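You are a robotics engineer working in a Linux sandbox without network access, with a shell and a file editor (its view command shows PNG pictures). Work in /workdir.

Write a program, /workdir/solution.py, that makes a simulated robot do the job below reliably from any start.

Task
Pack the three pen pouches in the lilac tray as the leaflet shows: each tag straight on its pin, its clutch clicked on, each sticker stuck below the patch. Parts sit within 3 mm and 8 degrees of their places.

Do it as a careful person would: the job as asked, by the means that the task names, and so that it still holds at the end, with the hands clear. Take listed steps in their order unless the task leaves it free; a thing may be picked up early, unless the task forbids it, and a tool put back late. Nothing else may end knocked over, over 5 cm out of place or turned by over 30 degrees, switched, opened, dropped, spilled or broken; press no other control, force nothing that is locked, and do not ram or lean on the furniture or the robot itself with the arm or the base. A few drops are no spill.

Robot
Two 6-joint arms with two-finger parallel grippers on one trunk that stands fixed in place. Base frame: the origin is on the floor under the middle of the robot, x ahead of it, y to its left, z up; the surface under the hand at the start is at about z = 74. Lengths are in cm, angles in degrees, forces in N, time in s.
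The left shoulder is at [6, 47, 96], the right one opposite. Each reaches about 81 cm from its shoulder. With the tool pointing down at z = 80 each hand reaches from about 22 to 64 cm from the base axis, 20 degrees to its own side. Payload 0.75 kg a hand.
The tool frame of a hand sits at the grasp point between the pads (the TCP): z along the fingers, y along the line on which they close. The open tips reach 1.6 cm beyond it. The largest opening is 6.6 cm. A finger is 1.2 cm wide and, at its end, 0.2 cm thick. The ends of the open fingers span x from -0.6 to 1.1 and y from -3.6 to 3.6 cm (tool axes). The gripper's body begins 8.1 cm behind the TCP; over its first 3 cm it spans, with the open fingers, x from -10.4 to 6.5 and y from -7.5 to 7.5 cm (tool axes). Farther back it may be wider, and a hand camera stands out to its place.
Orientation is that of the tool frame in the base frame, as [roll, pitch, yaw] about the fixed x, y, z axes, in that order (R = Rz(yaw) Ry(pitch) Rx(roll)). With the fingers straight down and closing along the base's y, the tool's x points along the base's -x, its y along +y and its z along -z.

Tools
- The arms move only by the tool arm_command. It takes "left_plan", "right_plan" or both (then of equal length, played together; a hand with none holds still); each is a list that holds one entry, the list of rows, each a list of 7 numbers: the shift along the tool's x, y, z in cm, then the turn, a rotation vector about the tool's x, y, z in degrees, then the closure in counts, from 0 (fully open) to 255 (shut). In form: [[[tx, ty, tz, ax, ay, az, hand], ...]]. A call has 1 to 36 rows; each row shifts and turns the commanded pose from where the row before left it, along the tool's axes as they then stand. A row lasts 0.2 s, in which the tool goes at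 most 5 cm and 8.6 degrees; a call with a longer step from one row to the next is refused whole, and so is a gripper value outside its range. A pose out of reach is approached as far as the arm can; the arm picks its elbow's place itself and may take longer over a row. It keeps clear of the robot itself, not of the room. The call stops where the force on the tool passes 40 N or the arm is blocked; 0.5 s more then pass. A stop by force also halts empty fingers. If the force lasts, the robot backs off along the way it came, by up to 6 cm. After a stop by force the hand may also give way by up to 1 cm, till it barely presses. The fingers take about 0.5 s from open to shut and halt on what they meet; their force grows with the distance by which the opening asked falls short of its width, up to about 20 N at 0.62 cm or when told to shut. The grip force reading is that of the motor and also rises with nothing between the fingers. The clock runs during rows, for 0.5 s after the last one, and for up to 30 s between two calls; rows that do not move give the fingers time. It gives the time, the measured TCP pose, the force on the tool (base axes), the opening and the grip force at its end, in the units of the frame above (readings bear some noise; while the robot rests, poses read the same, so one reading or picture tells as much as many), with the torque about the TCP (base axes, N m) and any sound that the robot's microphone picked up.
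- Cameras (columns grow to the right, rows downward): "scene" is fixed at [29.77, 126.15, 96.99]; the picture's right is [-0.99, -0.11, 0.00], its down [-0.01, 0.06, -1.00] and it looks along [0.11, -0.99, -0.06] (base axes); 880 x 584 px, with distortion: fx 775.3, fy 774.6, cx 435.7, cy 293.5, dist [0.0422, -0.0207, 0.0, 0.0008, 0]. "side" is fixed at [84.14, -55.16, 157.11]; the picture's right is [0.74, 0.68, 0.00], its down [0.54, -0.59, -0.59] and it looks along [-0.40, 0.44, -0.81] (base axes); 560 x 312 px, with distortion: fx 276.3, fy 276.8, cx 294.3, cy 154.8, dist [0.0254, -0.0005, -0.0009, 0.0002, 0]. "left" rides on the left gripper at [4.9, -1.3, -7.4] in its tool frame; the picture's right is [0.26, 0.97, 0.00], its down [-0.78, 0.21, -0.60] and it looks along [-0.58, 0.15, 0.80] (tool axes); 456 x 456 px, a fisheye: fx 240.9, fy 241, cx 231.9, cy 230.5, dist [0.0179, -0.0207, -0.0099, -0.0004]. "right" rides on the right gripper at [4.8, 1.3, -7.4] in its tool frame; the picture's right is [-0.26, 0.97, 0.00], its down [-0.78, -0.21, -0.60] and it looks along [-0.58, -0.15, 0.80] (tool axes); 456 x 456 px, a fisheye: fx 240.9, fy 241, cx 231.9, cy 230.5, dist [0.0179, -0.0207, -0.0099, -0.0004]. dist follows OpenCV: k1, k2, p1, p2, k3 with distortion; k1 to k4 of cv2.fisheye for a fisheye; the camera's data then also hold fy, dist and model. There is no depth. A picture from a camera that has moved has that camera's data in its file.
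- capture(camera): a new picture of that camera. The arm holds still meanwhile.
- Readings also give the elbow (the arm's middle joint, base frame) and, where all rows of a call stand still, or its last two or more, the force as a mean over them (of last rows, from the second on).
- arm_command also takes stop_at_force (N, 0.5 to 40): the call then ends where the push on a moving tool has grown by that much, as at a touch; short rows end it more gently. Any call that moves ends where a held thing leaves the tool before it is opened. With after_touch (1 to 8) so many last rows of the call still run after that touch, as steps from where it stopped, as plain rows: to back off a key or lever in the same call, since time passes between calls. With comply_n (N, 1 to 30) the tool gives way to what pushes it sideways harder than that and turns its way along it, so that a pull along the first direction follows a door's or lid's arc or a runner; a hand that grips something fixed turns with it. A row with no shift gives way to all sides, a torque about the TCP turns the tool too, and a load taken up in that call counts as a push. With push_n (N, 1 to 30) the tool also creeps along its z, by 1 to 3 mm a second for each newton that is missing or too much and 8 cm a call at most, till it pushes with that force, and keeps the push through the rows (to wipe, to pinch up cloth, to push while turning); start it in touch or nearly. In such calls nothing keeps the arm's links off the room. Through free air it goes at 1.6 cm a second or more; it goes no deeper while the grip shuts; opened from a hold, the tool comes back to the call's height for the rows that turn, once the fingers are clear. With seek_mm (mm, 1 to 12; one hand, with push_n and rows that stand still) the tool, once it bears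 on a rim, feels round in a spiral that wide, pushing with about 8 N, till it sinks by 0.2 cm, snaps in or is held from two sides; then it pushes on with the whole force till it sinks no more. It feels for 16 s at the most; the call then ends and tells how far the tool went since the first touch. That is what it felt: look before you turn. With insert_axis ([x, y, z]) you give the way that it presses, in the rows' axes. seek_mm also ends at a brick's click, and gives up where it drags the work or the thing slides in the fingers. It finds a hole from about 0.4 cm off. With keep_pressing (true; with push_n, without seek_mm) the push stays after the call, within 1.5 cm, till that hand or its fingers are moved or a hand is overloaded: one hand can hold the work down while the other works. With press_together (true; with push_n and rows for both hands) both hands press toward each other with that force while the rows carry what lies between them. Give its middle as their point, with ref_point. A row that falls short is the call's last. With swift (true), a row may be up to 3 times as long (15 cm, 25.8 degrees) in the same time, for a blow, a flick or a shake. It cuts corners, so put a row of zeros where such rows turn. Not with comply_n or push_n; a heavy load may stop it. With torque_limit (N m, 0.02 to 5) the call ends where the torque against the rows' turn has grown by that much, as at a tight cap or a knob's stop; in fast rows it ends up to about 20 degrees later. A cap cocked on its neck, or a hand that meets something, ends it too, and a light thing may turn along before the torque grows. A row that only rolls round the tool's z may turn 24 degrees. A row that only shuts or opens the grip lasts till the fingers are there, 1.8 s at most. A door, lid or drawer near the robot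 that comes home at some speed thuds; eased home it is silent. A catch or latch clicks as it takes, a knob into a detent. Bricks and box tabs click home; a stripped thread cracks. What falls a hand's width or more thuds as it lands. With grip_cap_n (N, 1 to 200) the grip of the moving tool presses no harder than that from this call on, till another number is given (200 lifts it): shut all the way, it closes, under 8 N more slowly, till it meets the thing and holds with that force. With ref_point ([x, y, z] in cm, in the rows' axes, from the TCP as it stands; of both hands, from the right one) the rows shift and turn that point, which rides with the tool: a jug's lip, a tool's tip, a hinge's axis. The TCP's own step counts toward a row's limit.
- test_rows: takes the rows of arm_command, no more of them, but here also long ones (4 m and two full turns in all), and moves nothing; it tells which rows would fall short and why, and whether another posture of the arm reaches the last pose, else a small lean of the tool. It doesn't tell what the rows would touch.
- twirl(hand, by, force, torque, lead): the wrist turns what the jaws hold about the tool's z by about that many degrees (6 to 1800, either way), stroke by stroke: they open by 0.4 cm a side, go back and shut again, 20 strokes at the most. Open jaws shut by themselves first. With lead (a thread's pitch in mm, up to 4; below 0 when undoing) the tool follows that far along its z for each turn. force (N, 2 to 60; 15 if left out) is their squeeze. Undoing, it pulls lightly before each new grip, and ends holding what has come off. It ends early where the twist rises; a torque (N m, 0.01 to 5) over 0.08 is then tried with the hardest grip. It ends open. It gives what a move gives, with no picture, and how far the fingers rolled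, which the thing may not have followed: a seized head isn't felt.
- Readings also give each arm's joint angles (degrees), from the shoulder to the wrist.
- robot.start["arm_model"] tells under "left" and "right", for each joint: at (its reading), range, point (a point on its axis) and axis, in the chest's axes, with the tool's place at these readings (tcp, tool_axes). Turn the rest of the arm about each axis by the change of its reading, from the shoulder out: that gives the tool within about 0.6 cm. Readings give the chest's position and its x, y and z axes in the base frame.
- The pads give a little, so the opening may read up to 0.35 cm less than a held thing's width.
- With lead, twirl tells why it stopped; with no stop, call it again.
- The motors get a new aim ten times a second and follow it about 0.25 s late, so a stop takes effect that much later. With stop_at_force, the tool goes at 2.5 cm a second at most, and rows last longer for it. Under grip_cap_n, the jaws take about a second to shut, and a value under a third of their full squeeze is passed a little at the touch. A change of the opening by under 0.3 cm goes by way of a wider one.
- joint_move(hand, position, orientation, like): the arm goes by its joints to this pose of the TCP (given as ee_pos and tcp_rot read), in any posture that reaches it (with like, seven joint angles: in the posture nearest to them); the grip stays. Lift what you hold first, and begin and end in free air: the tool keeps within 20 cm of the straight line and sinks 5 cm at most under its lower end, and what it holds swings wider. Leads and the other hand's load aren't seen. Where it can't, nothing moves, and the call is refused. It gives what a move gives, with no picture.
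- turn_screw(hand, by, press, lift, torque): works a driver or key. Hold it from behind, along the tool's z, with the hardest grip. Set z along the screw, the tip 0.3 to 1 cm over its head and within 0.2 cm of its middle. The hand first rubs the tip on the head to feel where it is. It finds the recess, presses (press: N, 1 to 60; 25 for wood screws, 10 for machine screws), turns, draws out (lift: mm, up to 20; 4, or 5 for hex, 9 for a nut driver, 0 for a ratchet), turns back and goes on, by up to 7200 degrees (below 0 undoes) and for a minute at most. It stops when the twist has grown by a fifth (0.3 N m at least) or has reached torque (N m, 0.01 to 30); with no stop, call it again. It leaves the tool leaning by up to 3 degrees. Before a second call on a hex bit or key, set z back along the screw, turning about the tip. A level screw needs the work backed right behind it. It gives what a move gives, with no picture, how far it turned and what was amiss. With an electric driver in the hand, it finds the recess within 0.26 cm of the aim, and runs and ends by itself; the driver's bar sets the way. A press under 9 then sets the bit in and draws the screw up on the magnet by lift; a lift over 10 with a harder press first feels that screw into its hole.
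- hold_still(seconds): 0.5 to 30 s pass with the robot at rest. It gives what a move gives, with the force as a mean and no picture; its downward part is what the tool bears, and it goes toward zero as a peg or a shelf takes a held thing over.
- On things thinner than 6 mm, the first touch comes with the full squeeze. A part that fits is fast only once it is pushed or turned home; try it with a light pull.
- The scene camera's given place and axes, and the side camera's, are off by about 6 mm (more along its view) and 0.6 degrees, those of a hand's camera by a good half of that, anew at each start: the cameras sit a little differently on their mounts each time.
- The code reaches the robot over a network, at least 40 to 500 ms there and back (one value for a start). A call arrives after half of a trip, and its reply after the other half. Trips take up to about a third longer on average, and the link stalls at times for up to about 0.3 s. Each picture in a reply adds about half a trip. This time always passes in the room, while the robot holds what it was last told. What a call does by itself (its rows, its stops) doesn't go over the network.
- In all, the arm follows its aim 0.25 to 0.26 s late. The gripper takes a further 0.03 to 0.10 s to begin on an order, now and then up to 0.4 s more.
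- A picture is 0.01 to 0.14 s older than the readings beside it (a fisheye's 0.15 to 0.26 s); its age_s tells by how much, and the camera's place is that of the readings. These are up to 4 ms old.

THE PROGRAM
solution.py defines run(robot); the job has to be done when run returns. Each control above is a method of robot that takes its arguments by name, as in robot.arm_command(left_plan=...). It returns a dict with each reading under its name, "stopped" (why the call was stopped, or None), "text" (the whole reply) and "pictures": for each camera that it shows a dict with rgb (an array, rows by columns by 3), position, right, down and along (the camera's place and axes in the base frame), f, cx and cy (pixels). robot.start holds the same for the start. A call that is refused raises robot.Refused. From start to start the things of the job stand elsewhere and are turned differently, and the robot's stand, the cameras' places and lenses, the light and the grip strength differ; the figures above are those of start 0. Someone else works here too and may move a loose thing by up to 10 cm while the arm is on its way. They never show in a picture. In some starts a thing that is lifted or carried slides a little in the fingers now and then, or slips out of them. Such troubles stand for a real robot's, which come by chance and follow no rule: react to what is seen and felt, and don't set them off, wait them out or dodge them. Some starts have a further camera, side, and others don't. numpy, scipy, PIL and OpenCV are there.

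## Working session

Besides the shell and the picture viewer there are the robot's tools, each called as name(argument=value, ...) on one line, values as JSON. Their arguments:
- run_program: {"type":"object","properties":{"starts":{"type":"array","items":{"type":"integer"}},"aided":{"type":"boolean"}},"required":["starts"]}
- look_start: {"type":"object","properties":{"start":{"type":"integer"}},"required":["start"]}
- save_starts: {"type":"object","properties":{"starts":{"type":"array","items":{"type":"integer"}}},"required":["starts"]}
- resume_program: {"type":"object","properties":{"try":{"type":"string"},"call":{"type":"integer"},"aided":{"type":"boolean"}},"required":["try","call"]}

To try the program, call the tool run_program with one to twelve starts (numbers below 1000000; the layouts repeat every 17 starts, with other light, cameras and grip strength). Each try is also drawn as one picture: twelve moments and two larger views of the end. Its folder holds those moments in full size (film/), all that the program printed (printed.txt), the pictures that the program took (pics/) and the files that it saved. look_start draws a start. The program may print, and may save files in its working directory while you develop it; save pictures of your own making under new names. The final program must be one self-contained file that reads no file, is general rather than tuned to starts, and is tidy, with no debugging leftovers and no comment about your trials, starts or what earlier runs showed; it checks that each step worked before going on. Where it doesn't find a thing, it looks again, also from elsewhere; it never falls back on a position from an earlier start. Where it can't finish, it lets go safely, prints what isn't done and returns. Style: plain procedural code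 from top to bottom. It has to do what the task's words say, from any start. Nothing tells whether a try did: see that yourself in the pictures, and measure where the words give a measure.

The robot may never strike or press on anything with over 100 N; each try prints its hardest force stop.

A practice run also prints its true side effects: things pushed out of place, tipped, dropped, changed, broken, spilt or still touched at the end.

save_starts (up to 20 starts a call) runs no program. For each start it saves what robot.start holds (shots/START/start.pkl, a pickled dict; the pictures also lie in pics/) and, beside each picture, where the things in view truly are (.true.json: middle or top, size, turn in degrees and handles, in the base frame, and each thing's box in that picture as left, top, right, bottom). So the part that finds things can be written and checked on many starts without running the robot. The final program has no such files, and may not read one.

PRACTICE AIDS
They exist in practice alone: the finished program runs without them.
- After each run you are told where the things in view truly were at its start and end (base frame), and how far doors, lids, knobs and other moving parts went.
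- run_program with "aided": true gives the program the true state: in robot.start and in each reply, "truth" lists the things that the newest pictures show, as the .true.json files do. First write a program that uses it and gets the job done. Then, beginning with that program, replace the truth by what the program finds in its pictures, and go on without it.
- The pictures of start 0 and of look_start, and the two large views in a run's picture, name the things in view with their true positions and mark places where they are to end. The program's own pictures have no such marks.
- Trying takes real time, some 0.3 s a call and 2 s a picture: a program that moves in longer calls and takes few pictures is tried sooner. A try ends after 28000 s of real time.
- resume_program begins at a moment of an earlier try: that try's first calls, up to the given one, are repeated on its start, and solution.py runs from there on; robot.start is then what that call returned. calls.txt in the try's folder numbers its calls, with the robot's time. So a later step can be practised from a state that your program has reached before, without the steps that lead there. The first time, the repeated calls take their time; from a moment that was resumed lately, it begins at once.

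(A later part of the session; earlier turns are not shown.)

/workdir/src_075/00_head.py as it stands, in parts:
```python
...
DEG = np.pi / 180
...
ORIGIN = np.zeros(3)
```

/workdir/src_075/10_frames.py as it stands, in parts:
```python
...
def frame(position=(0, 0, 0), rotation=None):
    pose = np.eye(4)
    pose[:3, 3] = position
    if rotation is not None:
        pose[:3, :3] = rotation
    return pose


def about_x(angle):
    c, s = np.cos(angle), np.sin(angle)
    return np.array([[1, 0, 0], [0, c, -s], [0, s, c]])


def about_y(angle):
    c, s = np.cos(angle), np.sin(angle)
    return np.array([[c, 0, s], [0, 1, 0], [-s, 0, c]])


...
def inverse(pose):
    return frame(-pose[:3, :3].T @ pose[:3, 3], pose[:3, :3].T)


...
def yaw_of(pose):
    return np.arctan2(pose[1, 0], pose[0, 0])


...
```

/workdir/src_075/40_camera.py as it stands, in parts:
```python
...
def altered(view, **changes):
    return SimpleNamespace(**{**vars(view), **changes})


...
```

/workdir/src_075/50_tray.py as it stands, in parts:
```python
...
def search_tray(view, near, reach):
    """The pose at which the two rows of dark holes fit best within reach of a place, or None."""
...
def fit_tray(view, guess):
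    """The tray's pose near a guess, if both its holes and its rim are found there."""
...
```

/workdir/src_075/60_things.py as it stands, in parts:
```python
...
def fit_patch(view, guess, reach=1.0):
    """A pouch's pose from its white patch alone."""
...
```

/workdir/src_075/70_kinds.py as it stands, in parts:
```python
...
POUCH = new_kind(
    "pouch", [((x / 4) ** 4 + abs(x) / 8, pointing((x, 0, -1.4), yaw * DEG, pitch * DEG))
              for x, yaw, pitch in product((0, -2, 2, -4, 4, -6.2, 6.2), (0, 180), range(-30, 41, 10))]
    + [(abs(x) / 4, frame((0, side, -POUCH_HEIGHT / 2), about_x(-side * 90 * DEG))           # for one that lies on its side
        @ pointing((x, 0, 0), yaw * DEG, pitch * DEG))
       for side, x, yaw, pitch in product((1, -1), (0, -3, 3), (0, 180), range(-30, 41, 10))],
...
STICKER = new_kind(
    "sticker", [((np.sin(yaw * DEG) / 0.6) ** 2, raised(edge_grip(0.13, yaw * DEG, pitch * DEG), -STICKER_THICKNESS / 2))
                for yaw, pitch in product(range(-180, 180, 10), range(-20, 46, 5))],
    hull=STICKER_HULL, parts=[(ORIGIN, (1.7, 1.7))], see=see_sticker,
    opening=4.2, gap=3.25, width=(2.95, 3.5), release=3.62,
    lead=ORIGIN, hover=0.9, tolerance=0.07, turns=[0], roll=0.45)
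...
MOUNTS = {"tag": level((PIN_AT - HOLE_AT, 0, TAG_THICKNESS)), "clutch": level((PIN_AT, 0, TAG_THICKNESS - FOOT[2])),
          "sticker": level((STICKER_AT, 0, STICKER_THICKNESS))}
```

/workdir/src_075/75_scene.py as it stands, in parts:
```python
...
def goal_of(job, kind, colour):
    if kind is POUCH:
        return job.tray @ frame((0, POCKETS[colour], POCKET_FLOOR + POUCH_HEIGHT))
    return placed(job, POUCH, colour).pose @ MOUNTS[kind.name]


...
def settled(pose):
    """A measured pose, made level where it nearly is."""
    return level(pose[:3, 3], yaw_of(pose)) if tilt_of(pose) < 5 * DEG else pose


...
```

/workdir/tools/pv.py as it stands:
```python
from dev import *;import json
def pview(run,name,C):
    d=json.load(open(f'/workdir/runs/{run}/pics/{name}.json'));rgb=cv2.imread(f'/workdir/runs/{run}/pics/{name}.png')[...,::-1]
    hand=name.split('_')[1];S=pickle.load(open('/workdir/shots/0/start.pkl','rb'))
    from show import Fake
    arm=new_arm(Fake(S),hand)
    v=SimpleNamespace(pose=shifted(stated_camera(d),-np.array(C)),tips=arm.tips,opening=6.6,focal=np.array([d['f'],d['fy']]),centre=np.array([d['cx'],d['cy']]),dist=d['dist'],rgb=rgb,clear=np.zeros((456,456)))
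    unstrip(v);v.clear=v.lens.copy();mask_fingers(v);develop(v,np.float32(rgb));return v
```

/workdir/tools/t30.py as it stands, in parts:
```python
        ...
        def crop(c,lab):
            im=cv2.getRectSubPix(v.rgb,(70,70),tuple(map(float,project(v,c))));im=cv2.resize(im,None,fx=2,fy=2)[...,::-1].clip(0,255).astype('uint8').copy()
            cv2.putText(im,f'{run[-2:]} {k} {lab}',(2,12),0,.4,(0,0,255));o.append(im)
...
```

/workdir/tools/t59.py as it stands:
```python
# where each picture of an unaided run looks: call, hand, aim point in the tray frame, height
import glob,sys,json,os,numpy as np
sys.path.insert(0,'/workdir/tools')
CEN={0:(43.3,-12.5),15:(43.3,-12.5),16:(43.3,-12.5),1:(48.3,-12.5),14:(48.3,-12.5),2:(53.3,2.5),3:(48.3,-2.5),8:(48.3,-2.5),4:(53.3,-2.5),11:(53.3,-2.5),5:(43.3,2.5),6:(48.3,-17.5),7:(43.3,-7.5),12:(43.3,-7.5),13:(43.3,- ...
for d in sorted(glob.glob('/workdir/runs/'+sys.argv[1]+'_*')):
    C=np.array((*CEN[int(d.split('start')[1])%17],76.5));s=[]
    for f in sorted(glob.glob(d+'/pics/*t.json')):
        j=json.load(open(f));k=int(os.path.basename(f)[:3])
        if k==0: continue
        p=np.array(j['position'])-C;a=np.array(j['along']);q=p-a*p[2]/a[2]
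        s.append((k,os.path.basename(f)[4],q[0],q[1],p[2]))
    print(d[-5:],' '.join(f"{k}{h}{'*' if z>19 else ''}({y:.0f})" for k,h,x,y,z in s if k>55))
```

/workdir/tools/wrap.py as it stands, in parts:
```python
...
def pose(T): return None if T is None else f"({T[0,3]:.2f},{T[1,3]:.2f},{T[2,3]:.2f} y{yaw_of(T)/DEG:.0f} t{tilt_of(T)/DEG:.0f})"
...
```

```bash
cd /workdir; cat > tools/t60.py <<'E'
import glob,sys,os
from PIL import Image,ImageDraw
out,W=sys.argv[1],300;ims=[]
for a in sys.argv[2:]:
    run,lo,hi=a.split(':')
    for f in sorted(glob.glob(f'/workdir/runs/{run}/pics/*t.png')):
        k=int(os.path.basename(f)[:3])
        if int(lo)<=k<=int(hi):
            im=Image.open(f).convert('RGB').crop((48,10,408,370)).resize((W,W),Image.LANCZOS);ImageDraw.Draw(im).text((4,4),run[-5:]+' '+os.path.basename(f)[:5],fill=(255,0,0));ims.append(im)
n=6;M=Image.new('RGB',(n*W,-(-len(ims)//n)*W))
for i,im in enumerate(ims): M.paste(im,(i%n*W,i//n*W))
M.save(out)
E
python tools/t60.py v/a075.png 075_start80007:286:496; python tools/t60.py v/b075.png 075_start70015:472:705
```

```text
(no output)
```

View /workdir/v/a075.png

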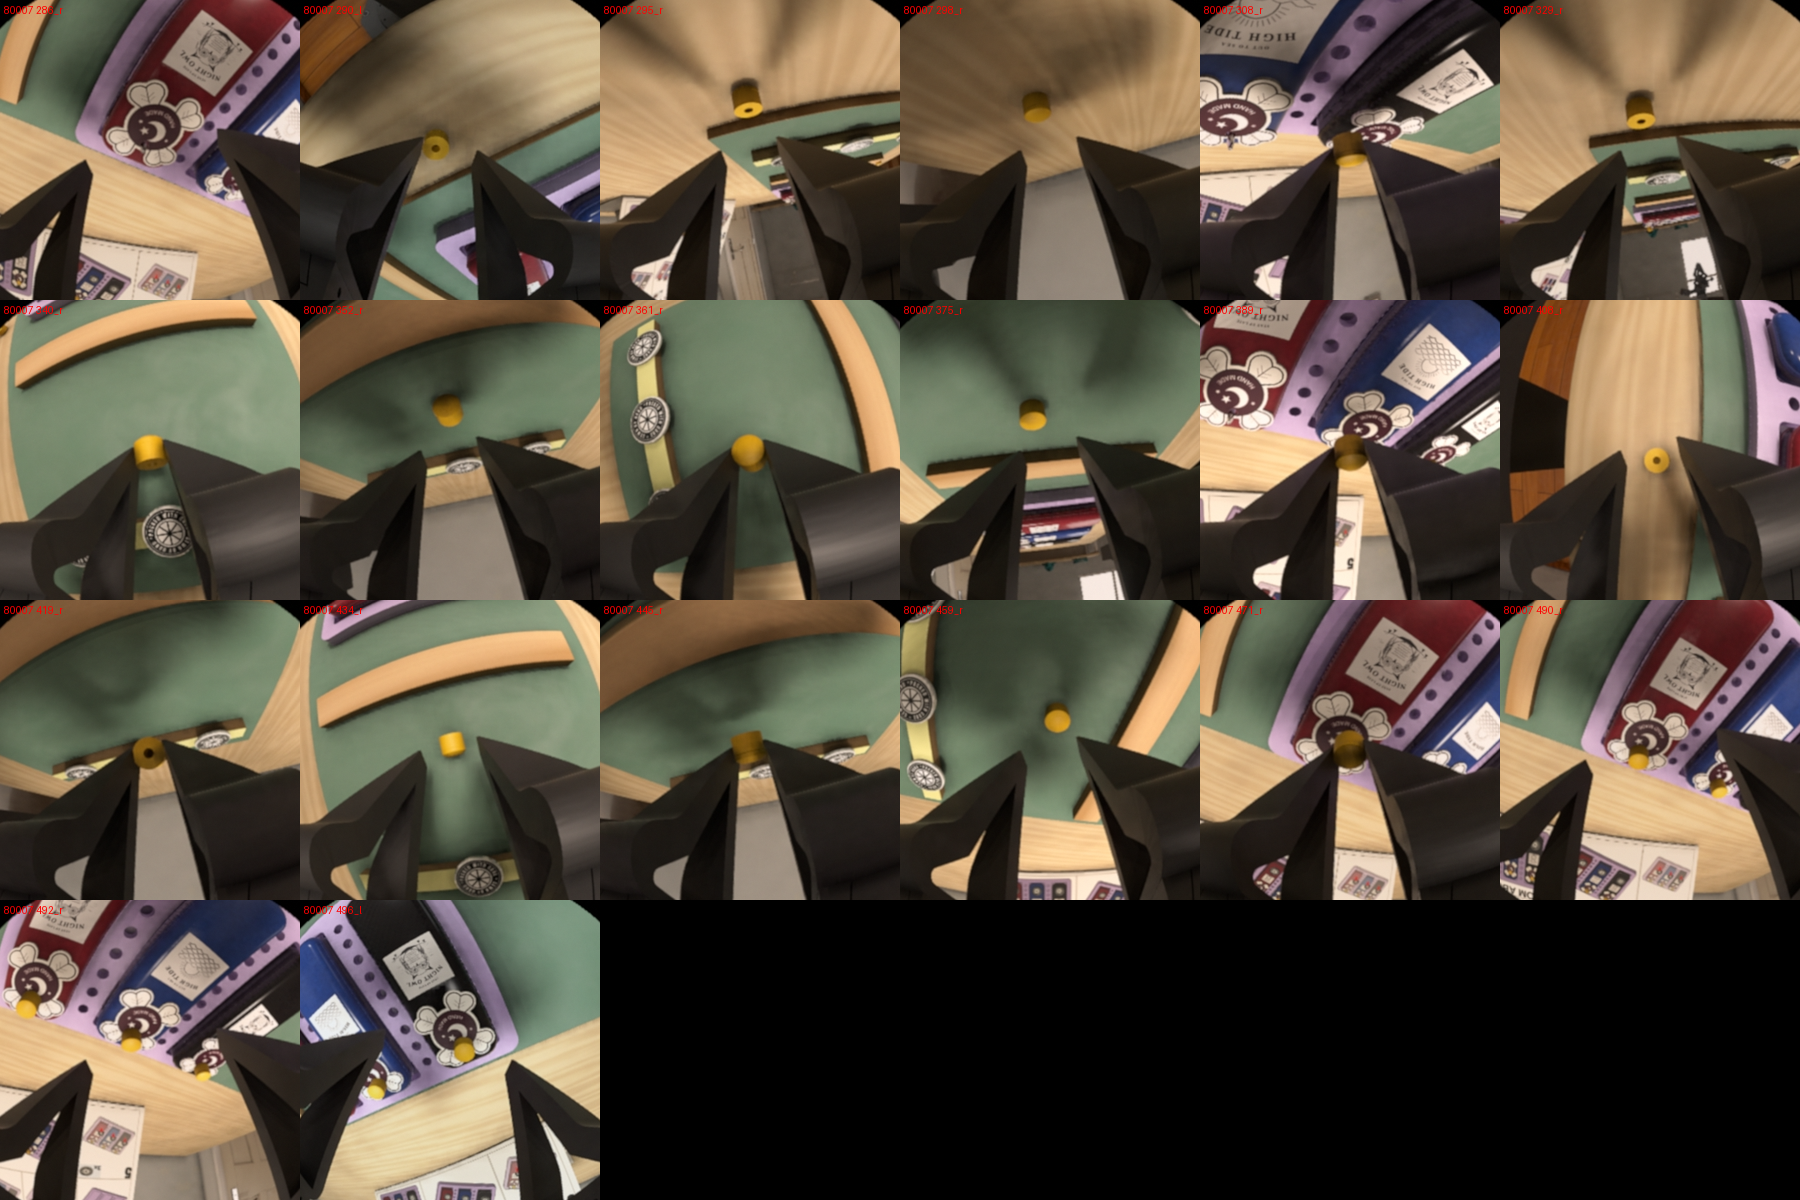

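View /workdir/v/b075.png

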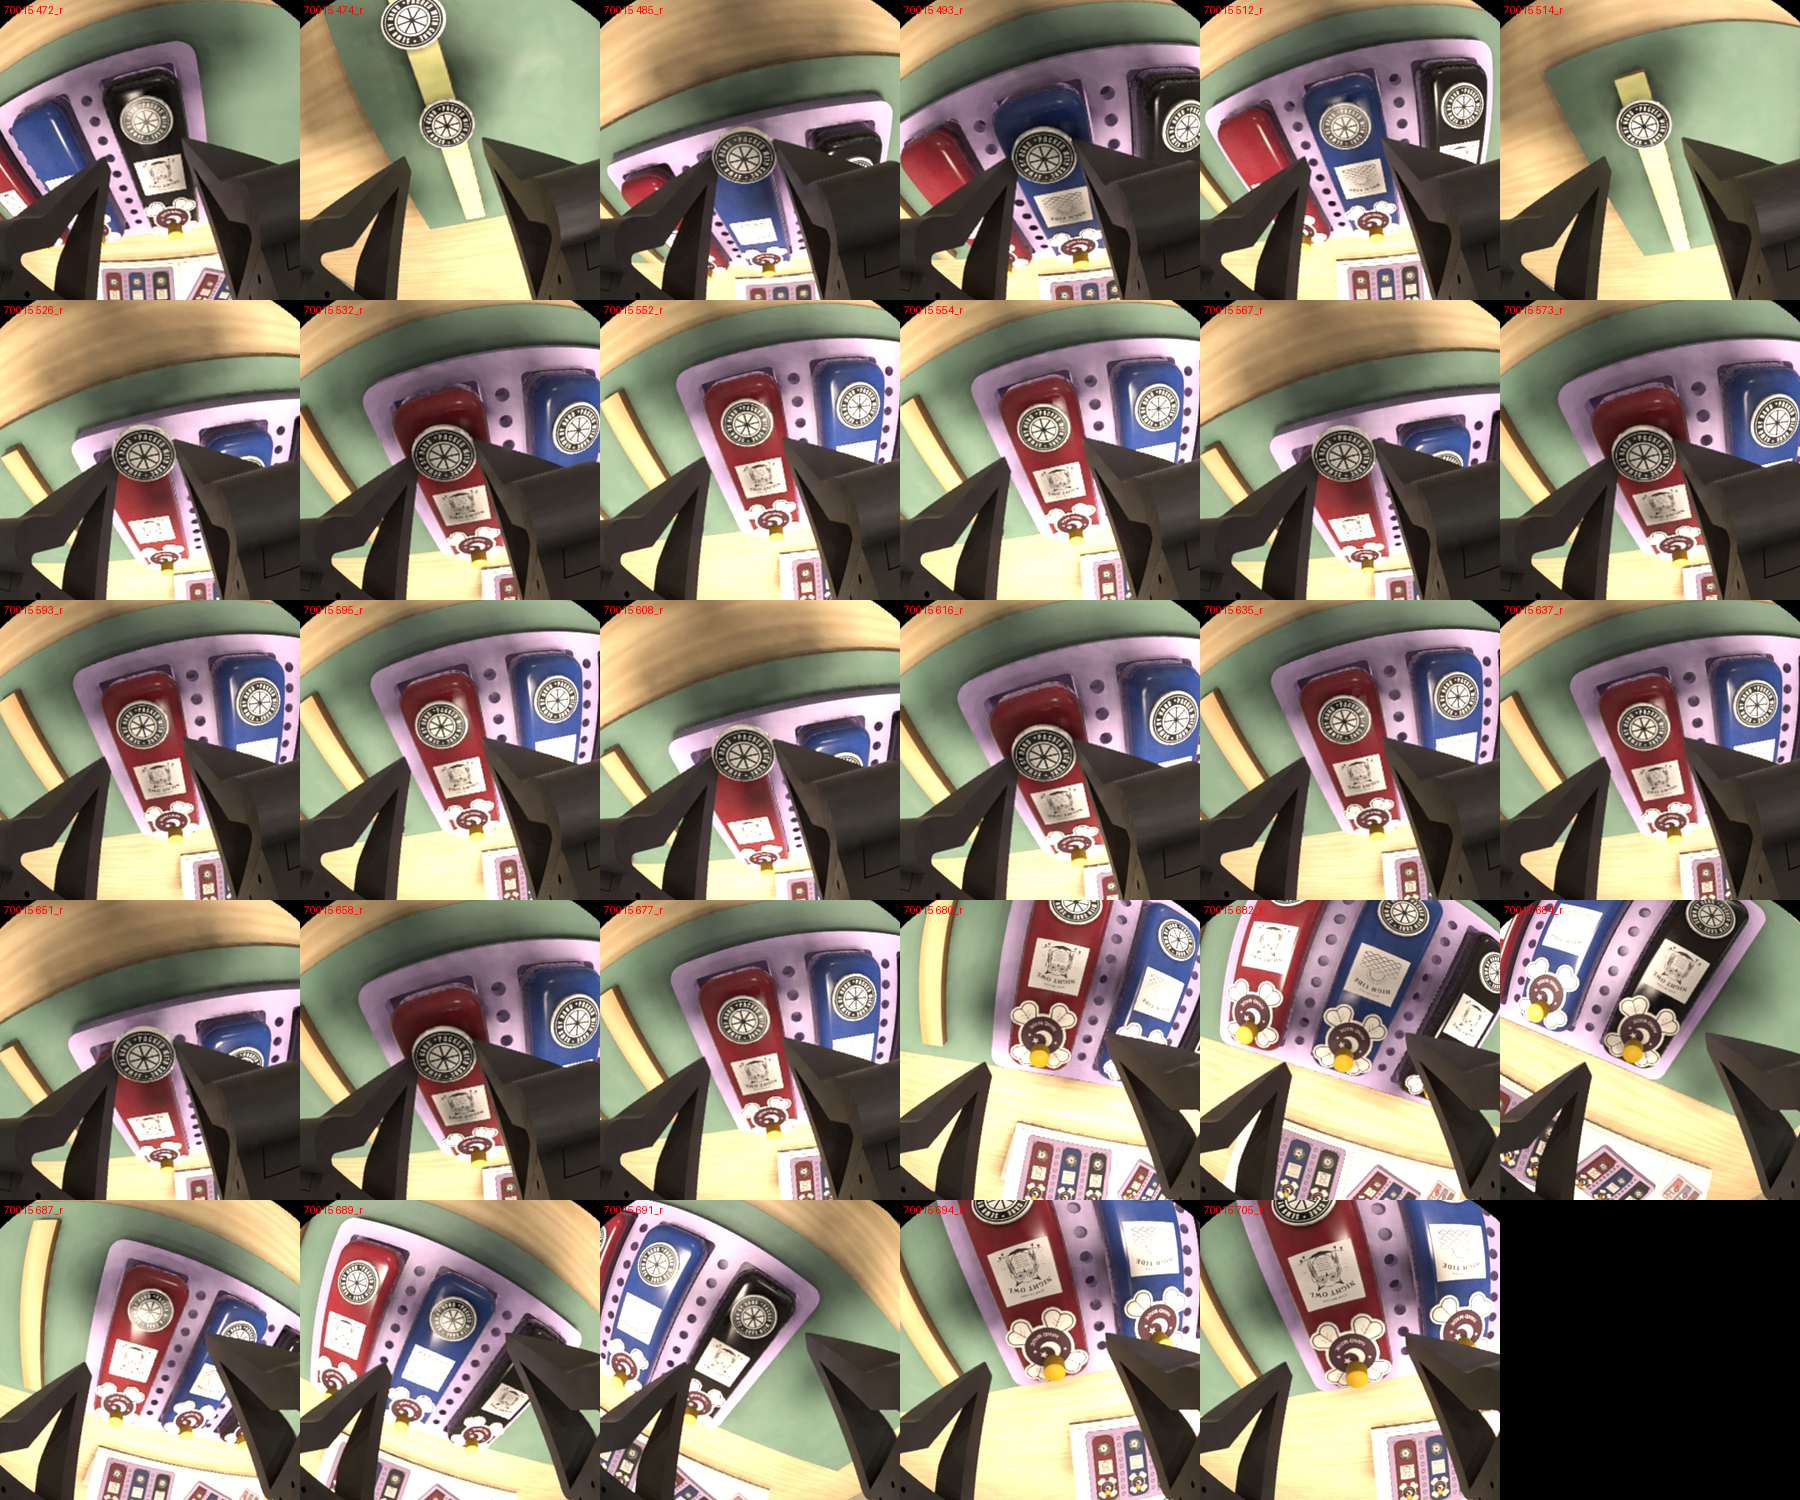

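```bash
cd /workdir/tools; cat > t61.py <<'E'
# do sticker misses repeat within a try?
import re,glob,sys,numpy as np
P=[];Q=[];R=[]
for d in sorted(sum((glob.glob('../runs/'+a+'_*') for a in sys.argv[1:]),[])):
    fresh=False;E=[]
    try: lines=open(d+'/trace.txt').readlines()
    except: continue
    for l in lines:
        w=l.split()
        if len(w)>3 and w[1]=='MOVE' and w[2]=='sticker': fresh=w[3]
        if len(w)>5 and w[1]=='CHECK' and w[3]=='sticker' and fresh:
            e=np.array([float(x) for x in re.findall(r'-?\d+\.?\d*',l.split('(')[1])][:2])
            if np.hypot(*e)<0.6: E.append((fresh,w[4],e))
            fresh=False
    for i,(h,c,e) in enumerate(E):
        prev=[x for g,k,x in E[:i] if g==h]
        if prev: P.append((*np.mean(prev,0),*e))
        if i and E[i-1][:2]==(h,c): Q.append((*E[i-1][2],*e))
for n,A in (('all',np.array(P)),('same',np.array(Q))):
    print(n,len(A),[ (round(np.corrcoef(A[:,i],A[:,i+2])[0,1],2),round((A[:,i]*A[:,i+2]).sum()/(A[:,i]**2).sum(),2),A[:,i+2].std().round(3)) for i in (0,1)])
print(np.array(Q).round(2))
E
python t61.py 056 061 063 064 065 067 069; cat > t62.py <<'E'
from pv import *
import sys,os
run='075_start70015';C=(43.3,-17.5,76.5)
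for name,c in (('472_right','black'),('512_right','blue'),('552_right','red'),('593_right','red'),('635_right','red'),('677_right','red'),('687_right','red'),('689_right','blue'),('689_right','black'),('691_right','black')):
    v=pview(run,name,C);best=None
    for rx,ry in product((0,-4,4),repeat=2):
        w=altered(v,pose=frame(v.pose[:3,3],about_x(rx*DEG)@about_y(ry*DEG)@v.pose[:3,:3]));g=search_tray(w,ORIGIN,5)
        f=None if g is None else fit_tray(w,g)
        if f and (best is None or f.good.sum()>best[0]): best=(f.good.sum(),inverse(f.pose)@w.pose)
        if best and (rx,ry)==(0,0): break
    if not best: print(name,'no tray');continue
    v.pose=best[1];job=SimpleNamespace(tray=np.eye(4));P=fit_patch(v,goal_of(job,POUCH,c))
    if P is None: print(name,'no patch');continue
    P=settled(P);T=STICKER.see(job,v,P@MOUNTS['sticker']);m=inverse(P@MOUNTS['sticker'])@T;print(name,c,m[:3,3].round(2),round(yaw_of(m)/DEG,1),'pouch',P[:3,3].round(2))
E
python t62.py
```

```text
all 178 [(np.float64(0.14), np.float64(0.14), np.float64(0.092)), (np.float64(0.08), np.float64(0.09), np.float64(0.134))]
same 15 [(np.float64(-0.01), np.float64(-0.03), np.float64(0.089)), (np.float64(-0.42), np.float64(-0.13), np.float64(0.095))]
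[[ 0.12  0.26  0.06 -0.01]
 [-0.03 -0.45  0.03  0.02]
 [-0.23  0.12 -0.11  0.19]
 [ 0.03  0.28 -0.01 -0.03]
 [ 0.07  0.25  0.07  0.01]
 [ 0.02  0.33  0.06  0.04]
 [-0.32 -0.06  0.06 -0.06]
 [-0.02 -0.39 -0.01  0.13]
 [-0.12  0.36  0.14 -0.15]
 [-0.14 -0.21  0.12  0.11]
 [ 0.01  0.36 -0.1  -0.03]
 [-0.12 -0.41 -0.21 -0.07]
 [-0.02 -0.25  0.02  0.1 ]
 [-0.28 -0.39  0.04  0.17]
 [ 0.22  0.1  -0.03 -0.07]]
472_right no tray
512_right blue [-0.18 -0.05 -0.12] 0.1 pouch [-0.04 -0.04  2.06]
552_right no tray
593_right no tray
635_right no tray
677_right no tray
687_right red [-0.08  0.15 -0.29] -0.4 pouch [ 0.05 -7.87  2.23]
689_right blue [-0.09 -0.   -0.29] -0.2 pouch [-0.13 -0.07  2.24]
Traceback (most recent call last):
  File "/workdir/tools/t62.py", line 14, in <module>
    P=settled(P);T=STICKER.see(job,v,P@MOUNTS['sticker']);m=inverse(P@MOUNTS['sticker'])@T;print(name,c,m[:3,3].round(2),round(yaw_of(m)/DEG,1),'pouch',P[:3,3].round(2))
                                                            ~~~~~~~~~~~~~~~~~~~~~~~~~~~~^~
ValueError: matmul: Input operand 1 does not have enough dimensions (has 0, gufunc core with signature (n?,k),(k,m?)->(n?,m?) requires 1)
```

```bash
cd /workdir; cmp solution.py solution_075.py && echo same; grep -n "#" solution.py | grep -v -- "-----" | cut -c1-170
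```

```text
same
111:FINGERTIP = (0.35, 0, 1.6)            # the point between the ends of the fingers, from the TCP
112:# Spread of an arm's unknowns: joint zeros; sag of shoulder, elbow and wrist; camera mount; base.
116:# How far a joint's command leads the joint when it moves down and when it moves up.
119:TIGHTEST = np.array([180, 180, 151, 180, 180, 180]) * DEG   # bent any more, the elbow brings the hand against its own arm
120:STRAIGHTEST = 16 * DEG                                    # bent any less, the elbow locks
121:TRAY_GUESS = np.array([46, -12, 76.5])                    # where, in the base frame, the search for the tray begins
360:    goal = goal + 0.04 * aside                    # the arm's swing creeps on a little the way it came
571:# Cross-sections of a finger from its tip back: z, far and near x, inner and outer y.
624:TABLE, BOARD, RAIL, POCKET_FLOOR = -2.5, -1.6, -0.4, -1.2      # heights over the tray's top
625:WORK_AREA = np.array([(-19, -53), (27, 58)])                   # the part of the table on which things may lie
627:SAFE_HEIGHT = 6.5                                              # nothing on the table reaches up to here
630:# The tray's pocket floors, ribs, sides and ends: middle of the top and half sizes.
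633:# Points on the gripper's body, its motor, its camera and the wrist, in the fingertips' frame.
637:# The front and the top of the robot's own plate from a shoulder, and balls (middle and radius) that must stay off it.
901:# A pouch's, tag's or sticker's frame lies in the middle of its top, with x toward the pin or the hole.
902:# A clutch's frame lies in its middle, with z toward its dome.  A blank is a sticker that lies with its white back up.
903:POCKETS = {"red": -8.0, "blue": 0.0, "black": 8.0}         # the leaflet's order across the tray; the pins lie at the far end
951:WORD_GAPS = (51, 103, 181, 193, 252, 282, 342, 357)        # the headings at which the lettering round a sticker breaks off
1274:TAG_DIAGONALS = (51.3, -51.3, 128.7, -128.7)              # the headings at which the pads meet two leaves' tips squarely
1278:    + [(abs(x) / 4, frame((0, side, -POUCH_HEIGHT / 2), about_x(-side * 90 * DEG))           # for one that lies on its side
1287:    + [(8, backed(pointing((0, y, 0), yaw * DEG, pitch * DEG), -0.4))        # end to end, for a tag between two pouches
1494:HAND_OVER = 4.0                       # the cost of putting a thing down on its way, to take it anew
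1680:# Where the clutch is aimed, try after try, from where the pin seems to be: along and across the camera's view.
1816:        goal = shifted(goal, arm.meant[:, 2] * (-0.25, -0.25, 0))      # leaning fingers skid ahead as they press
```

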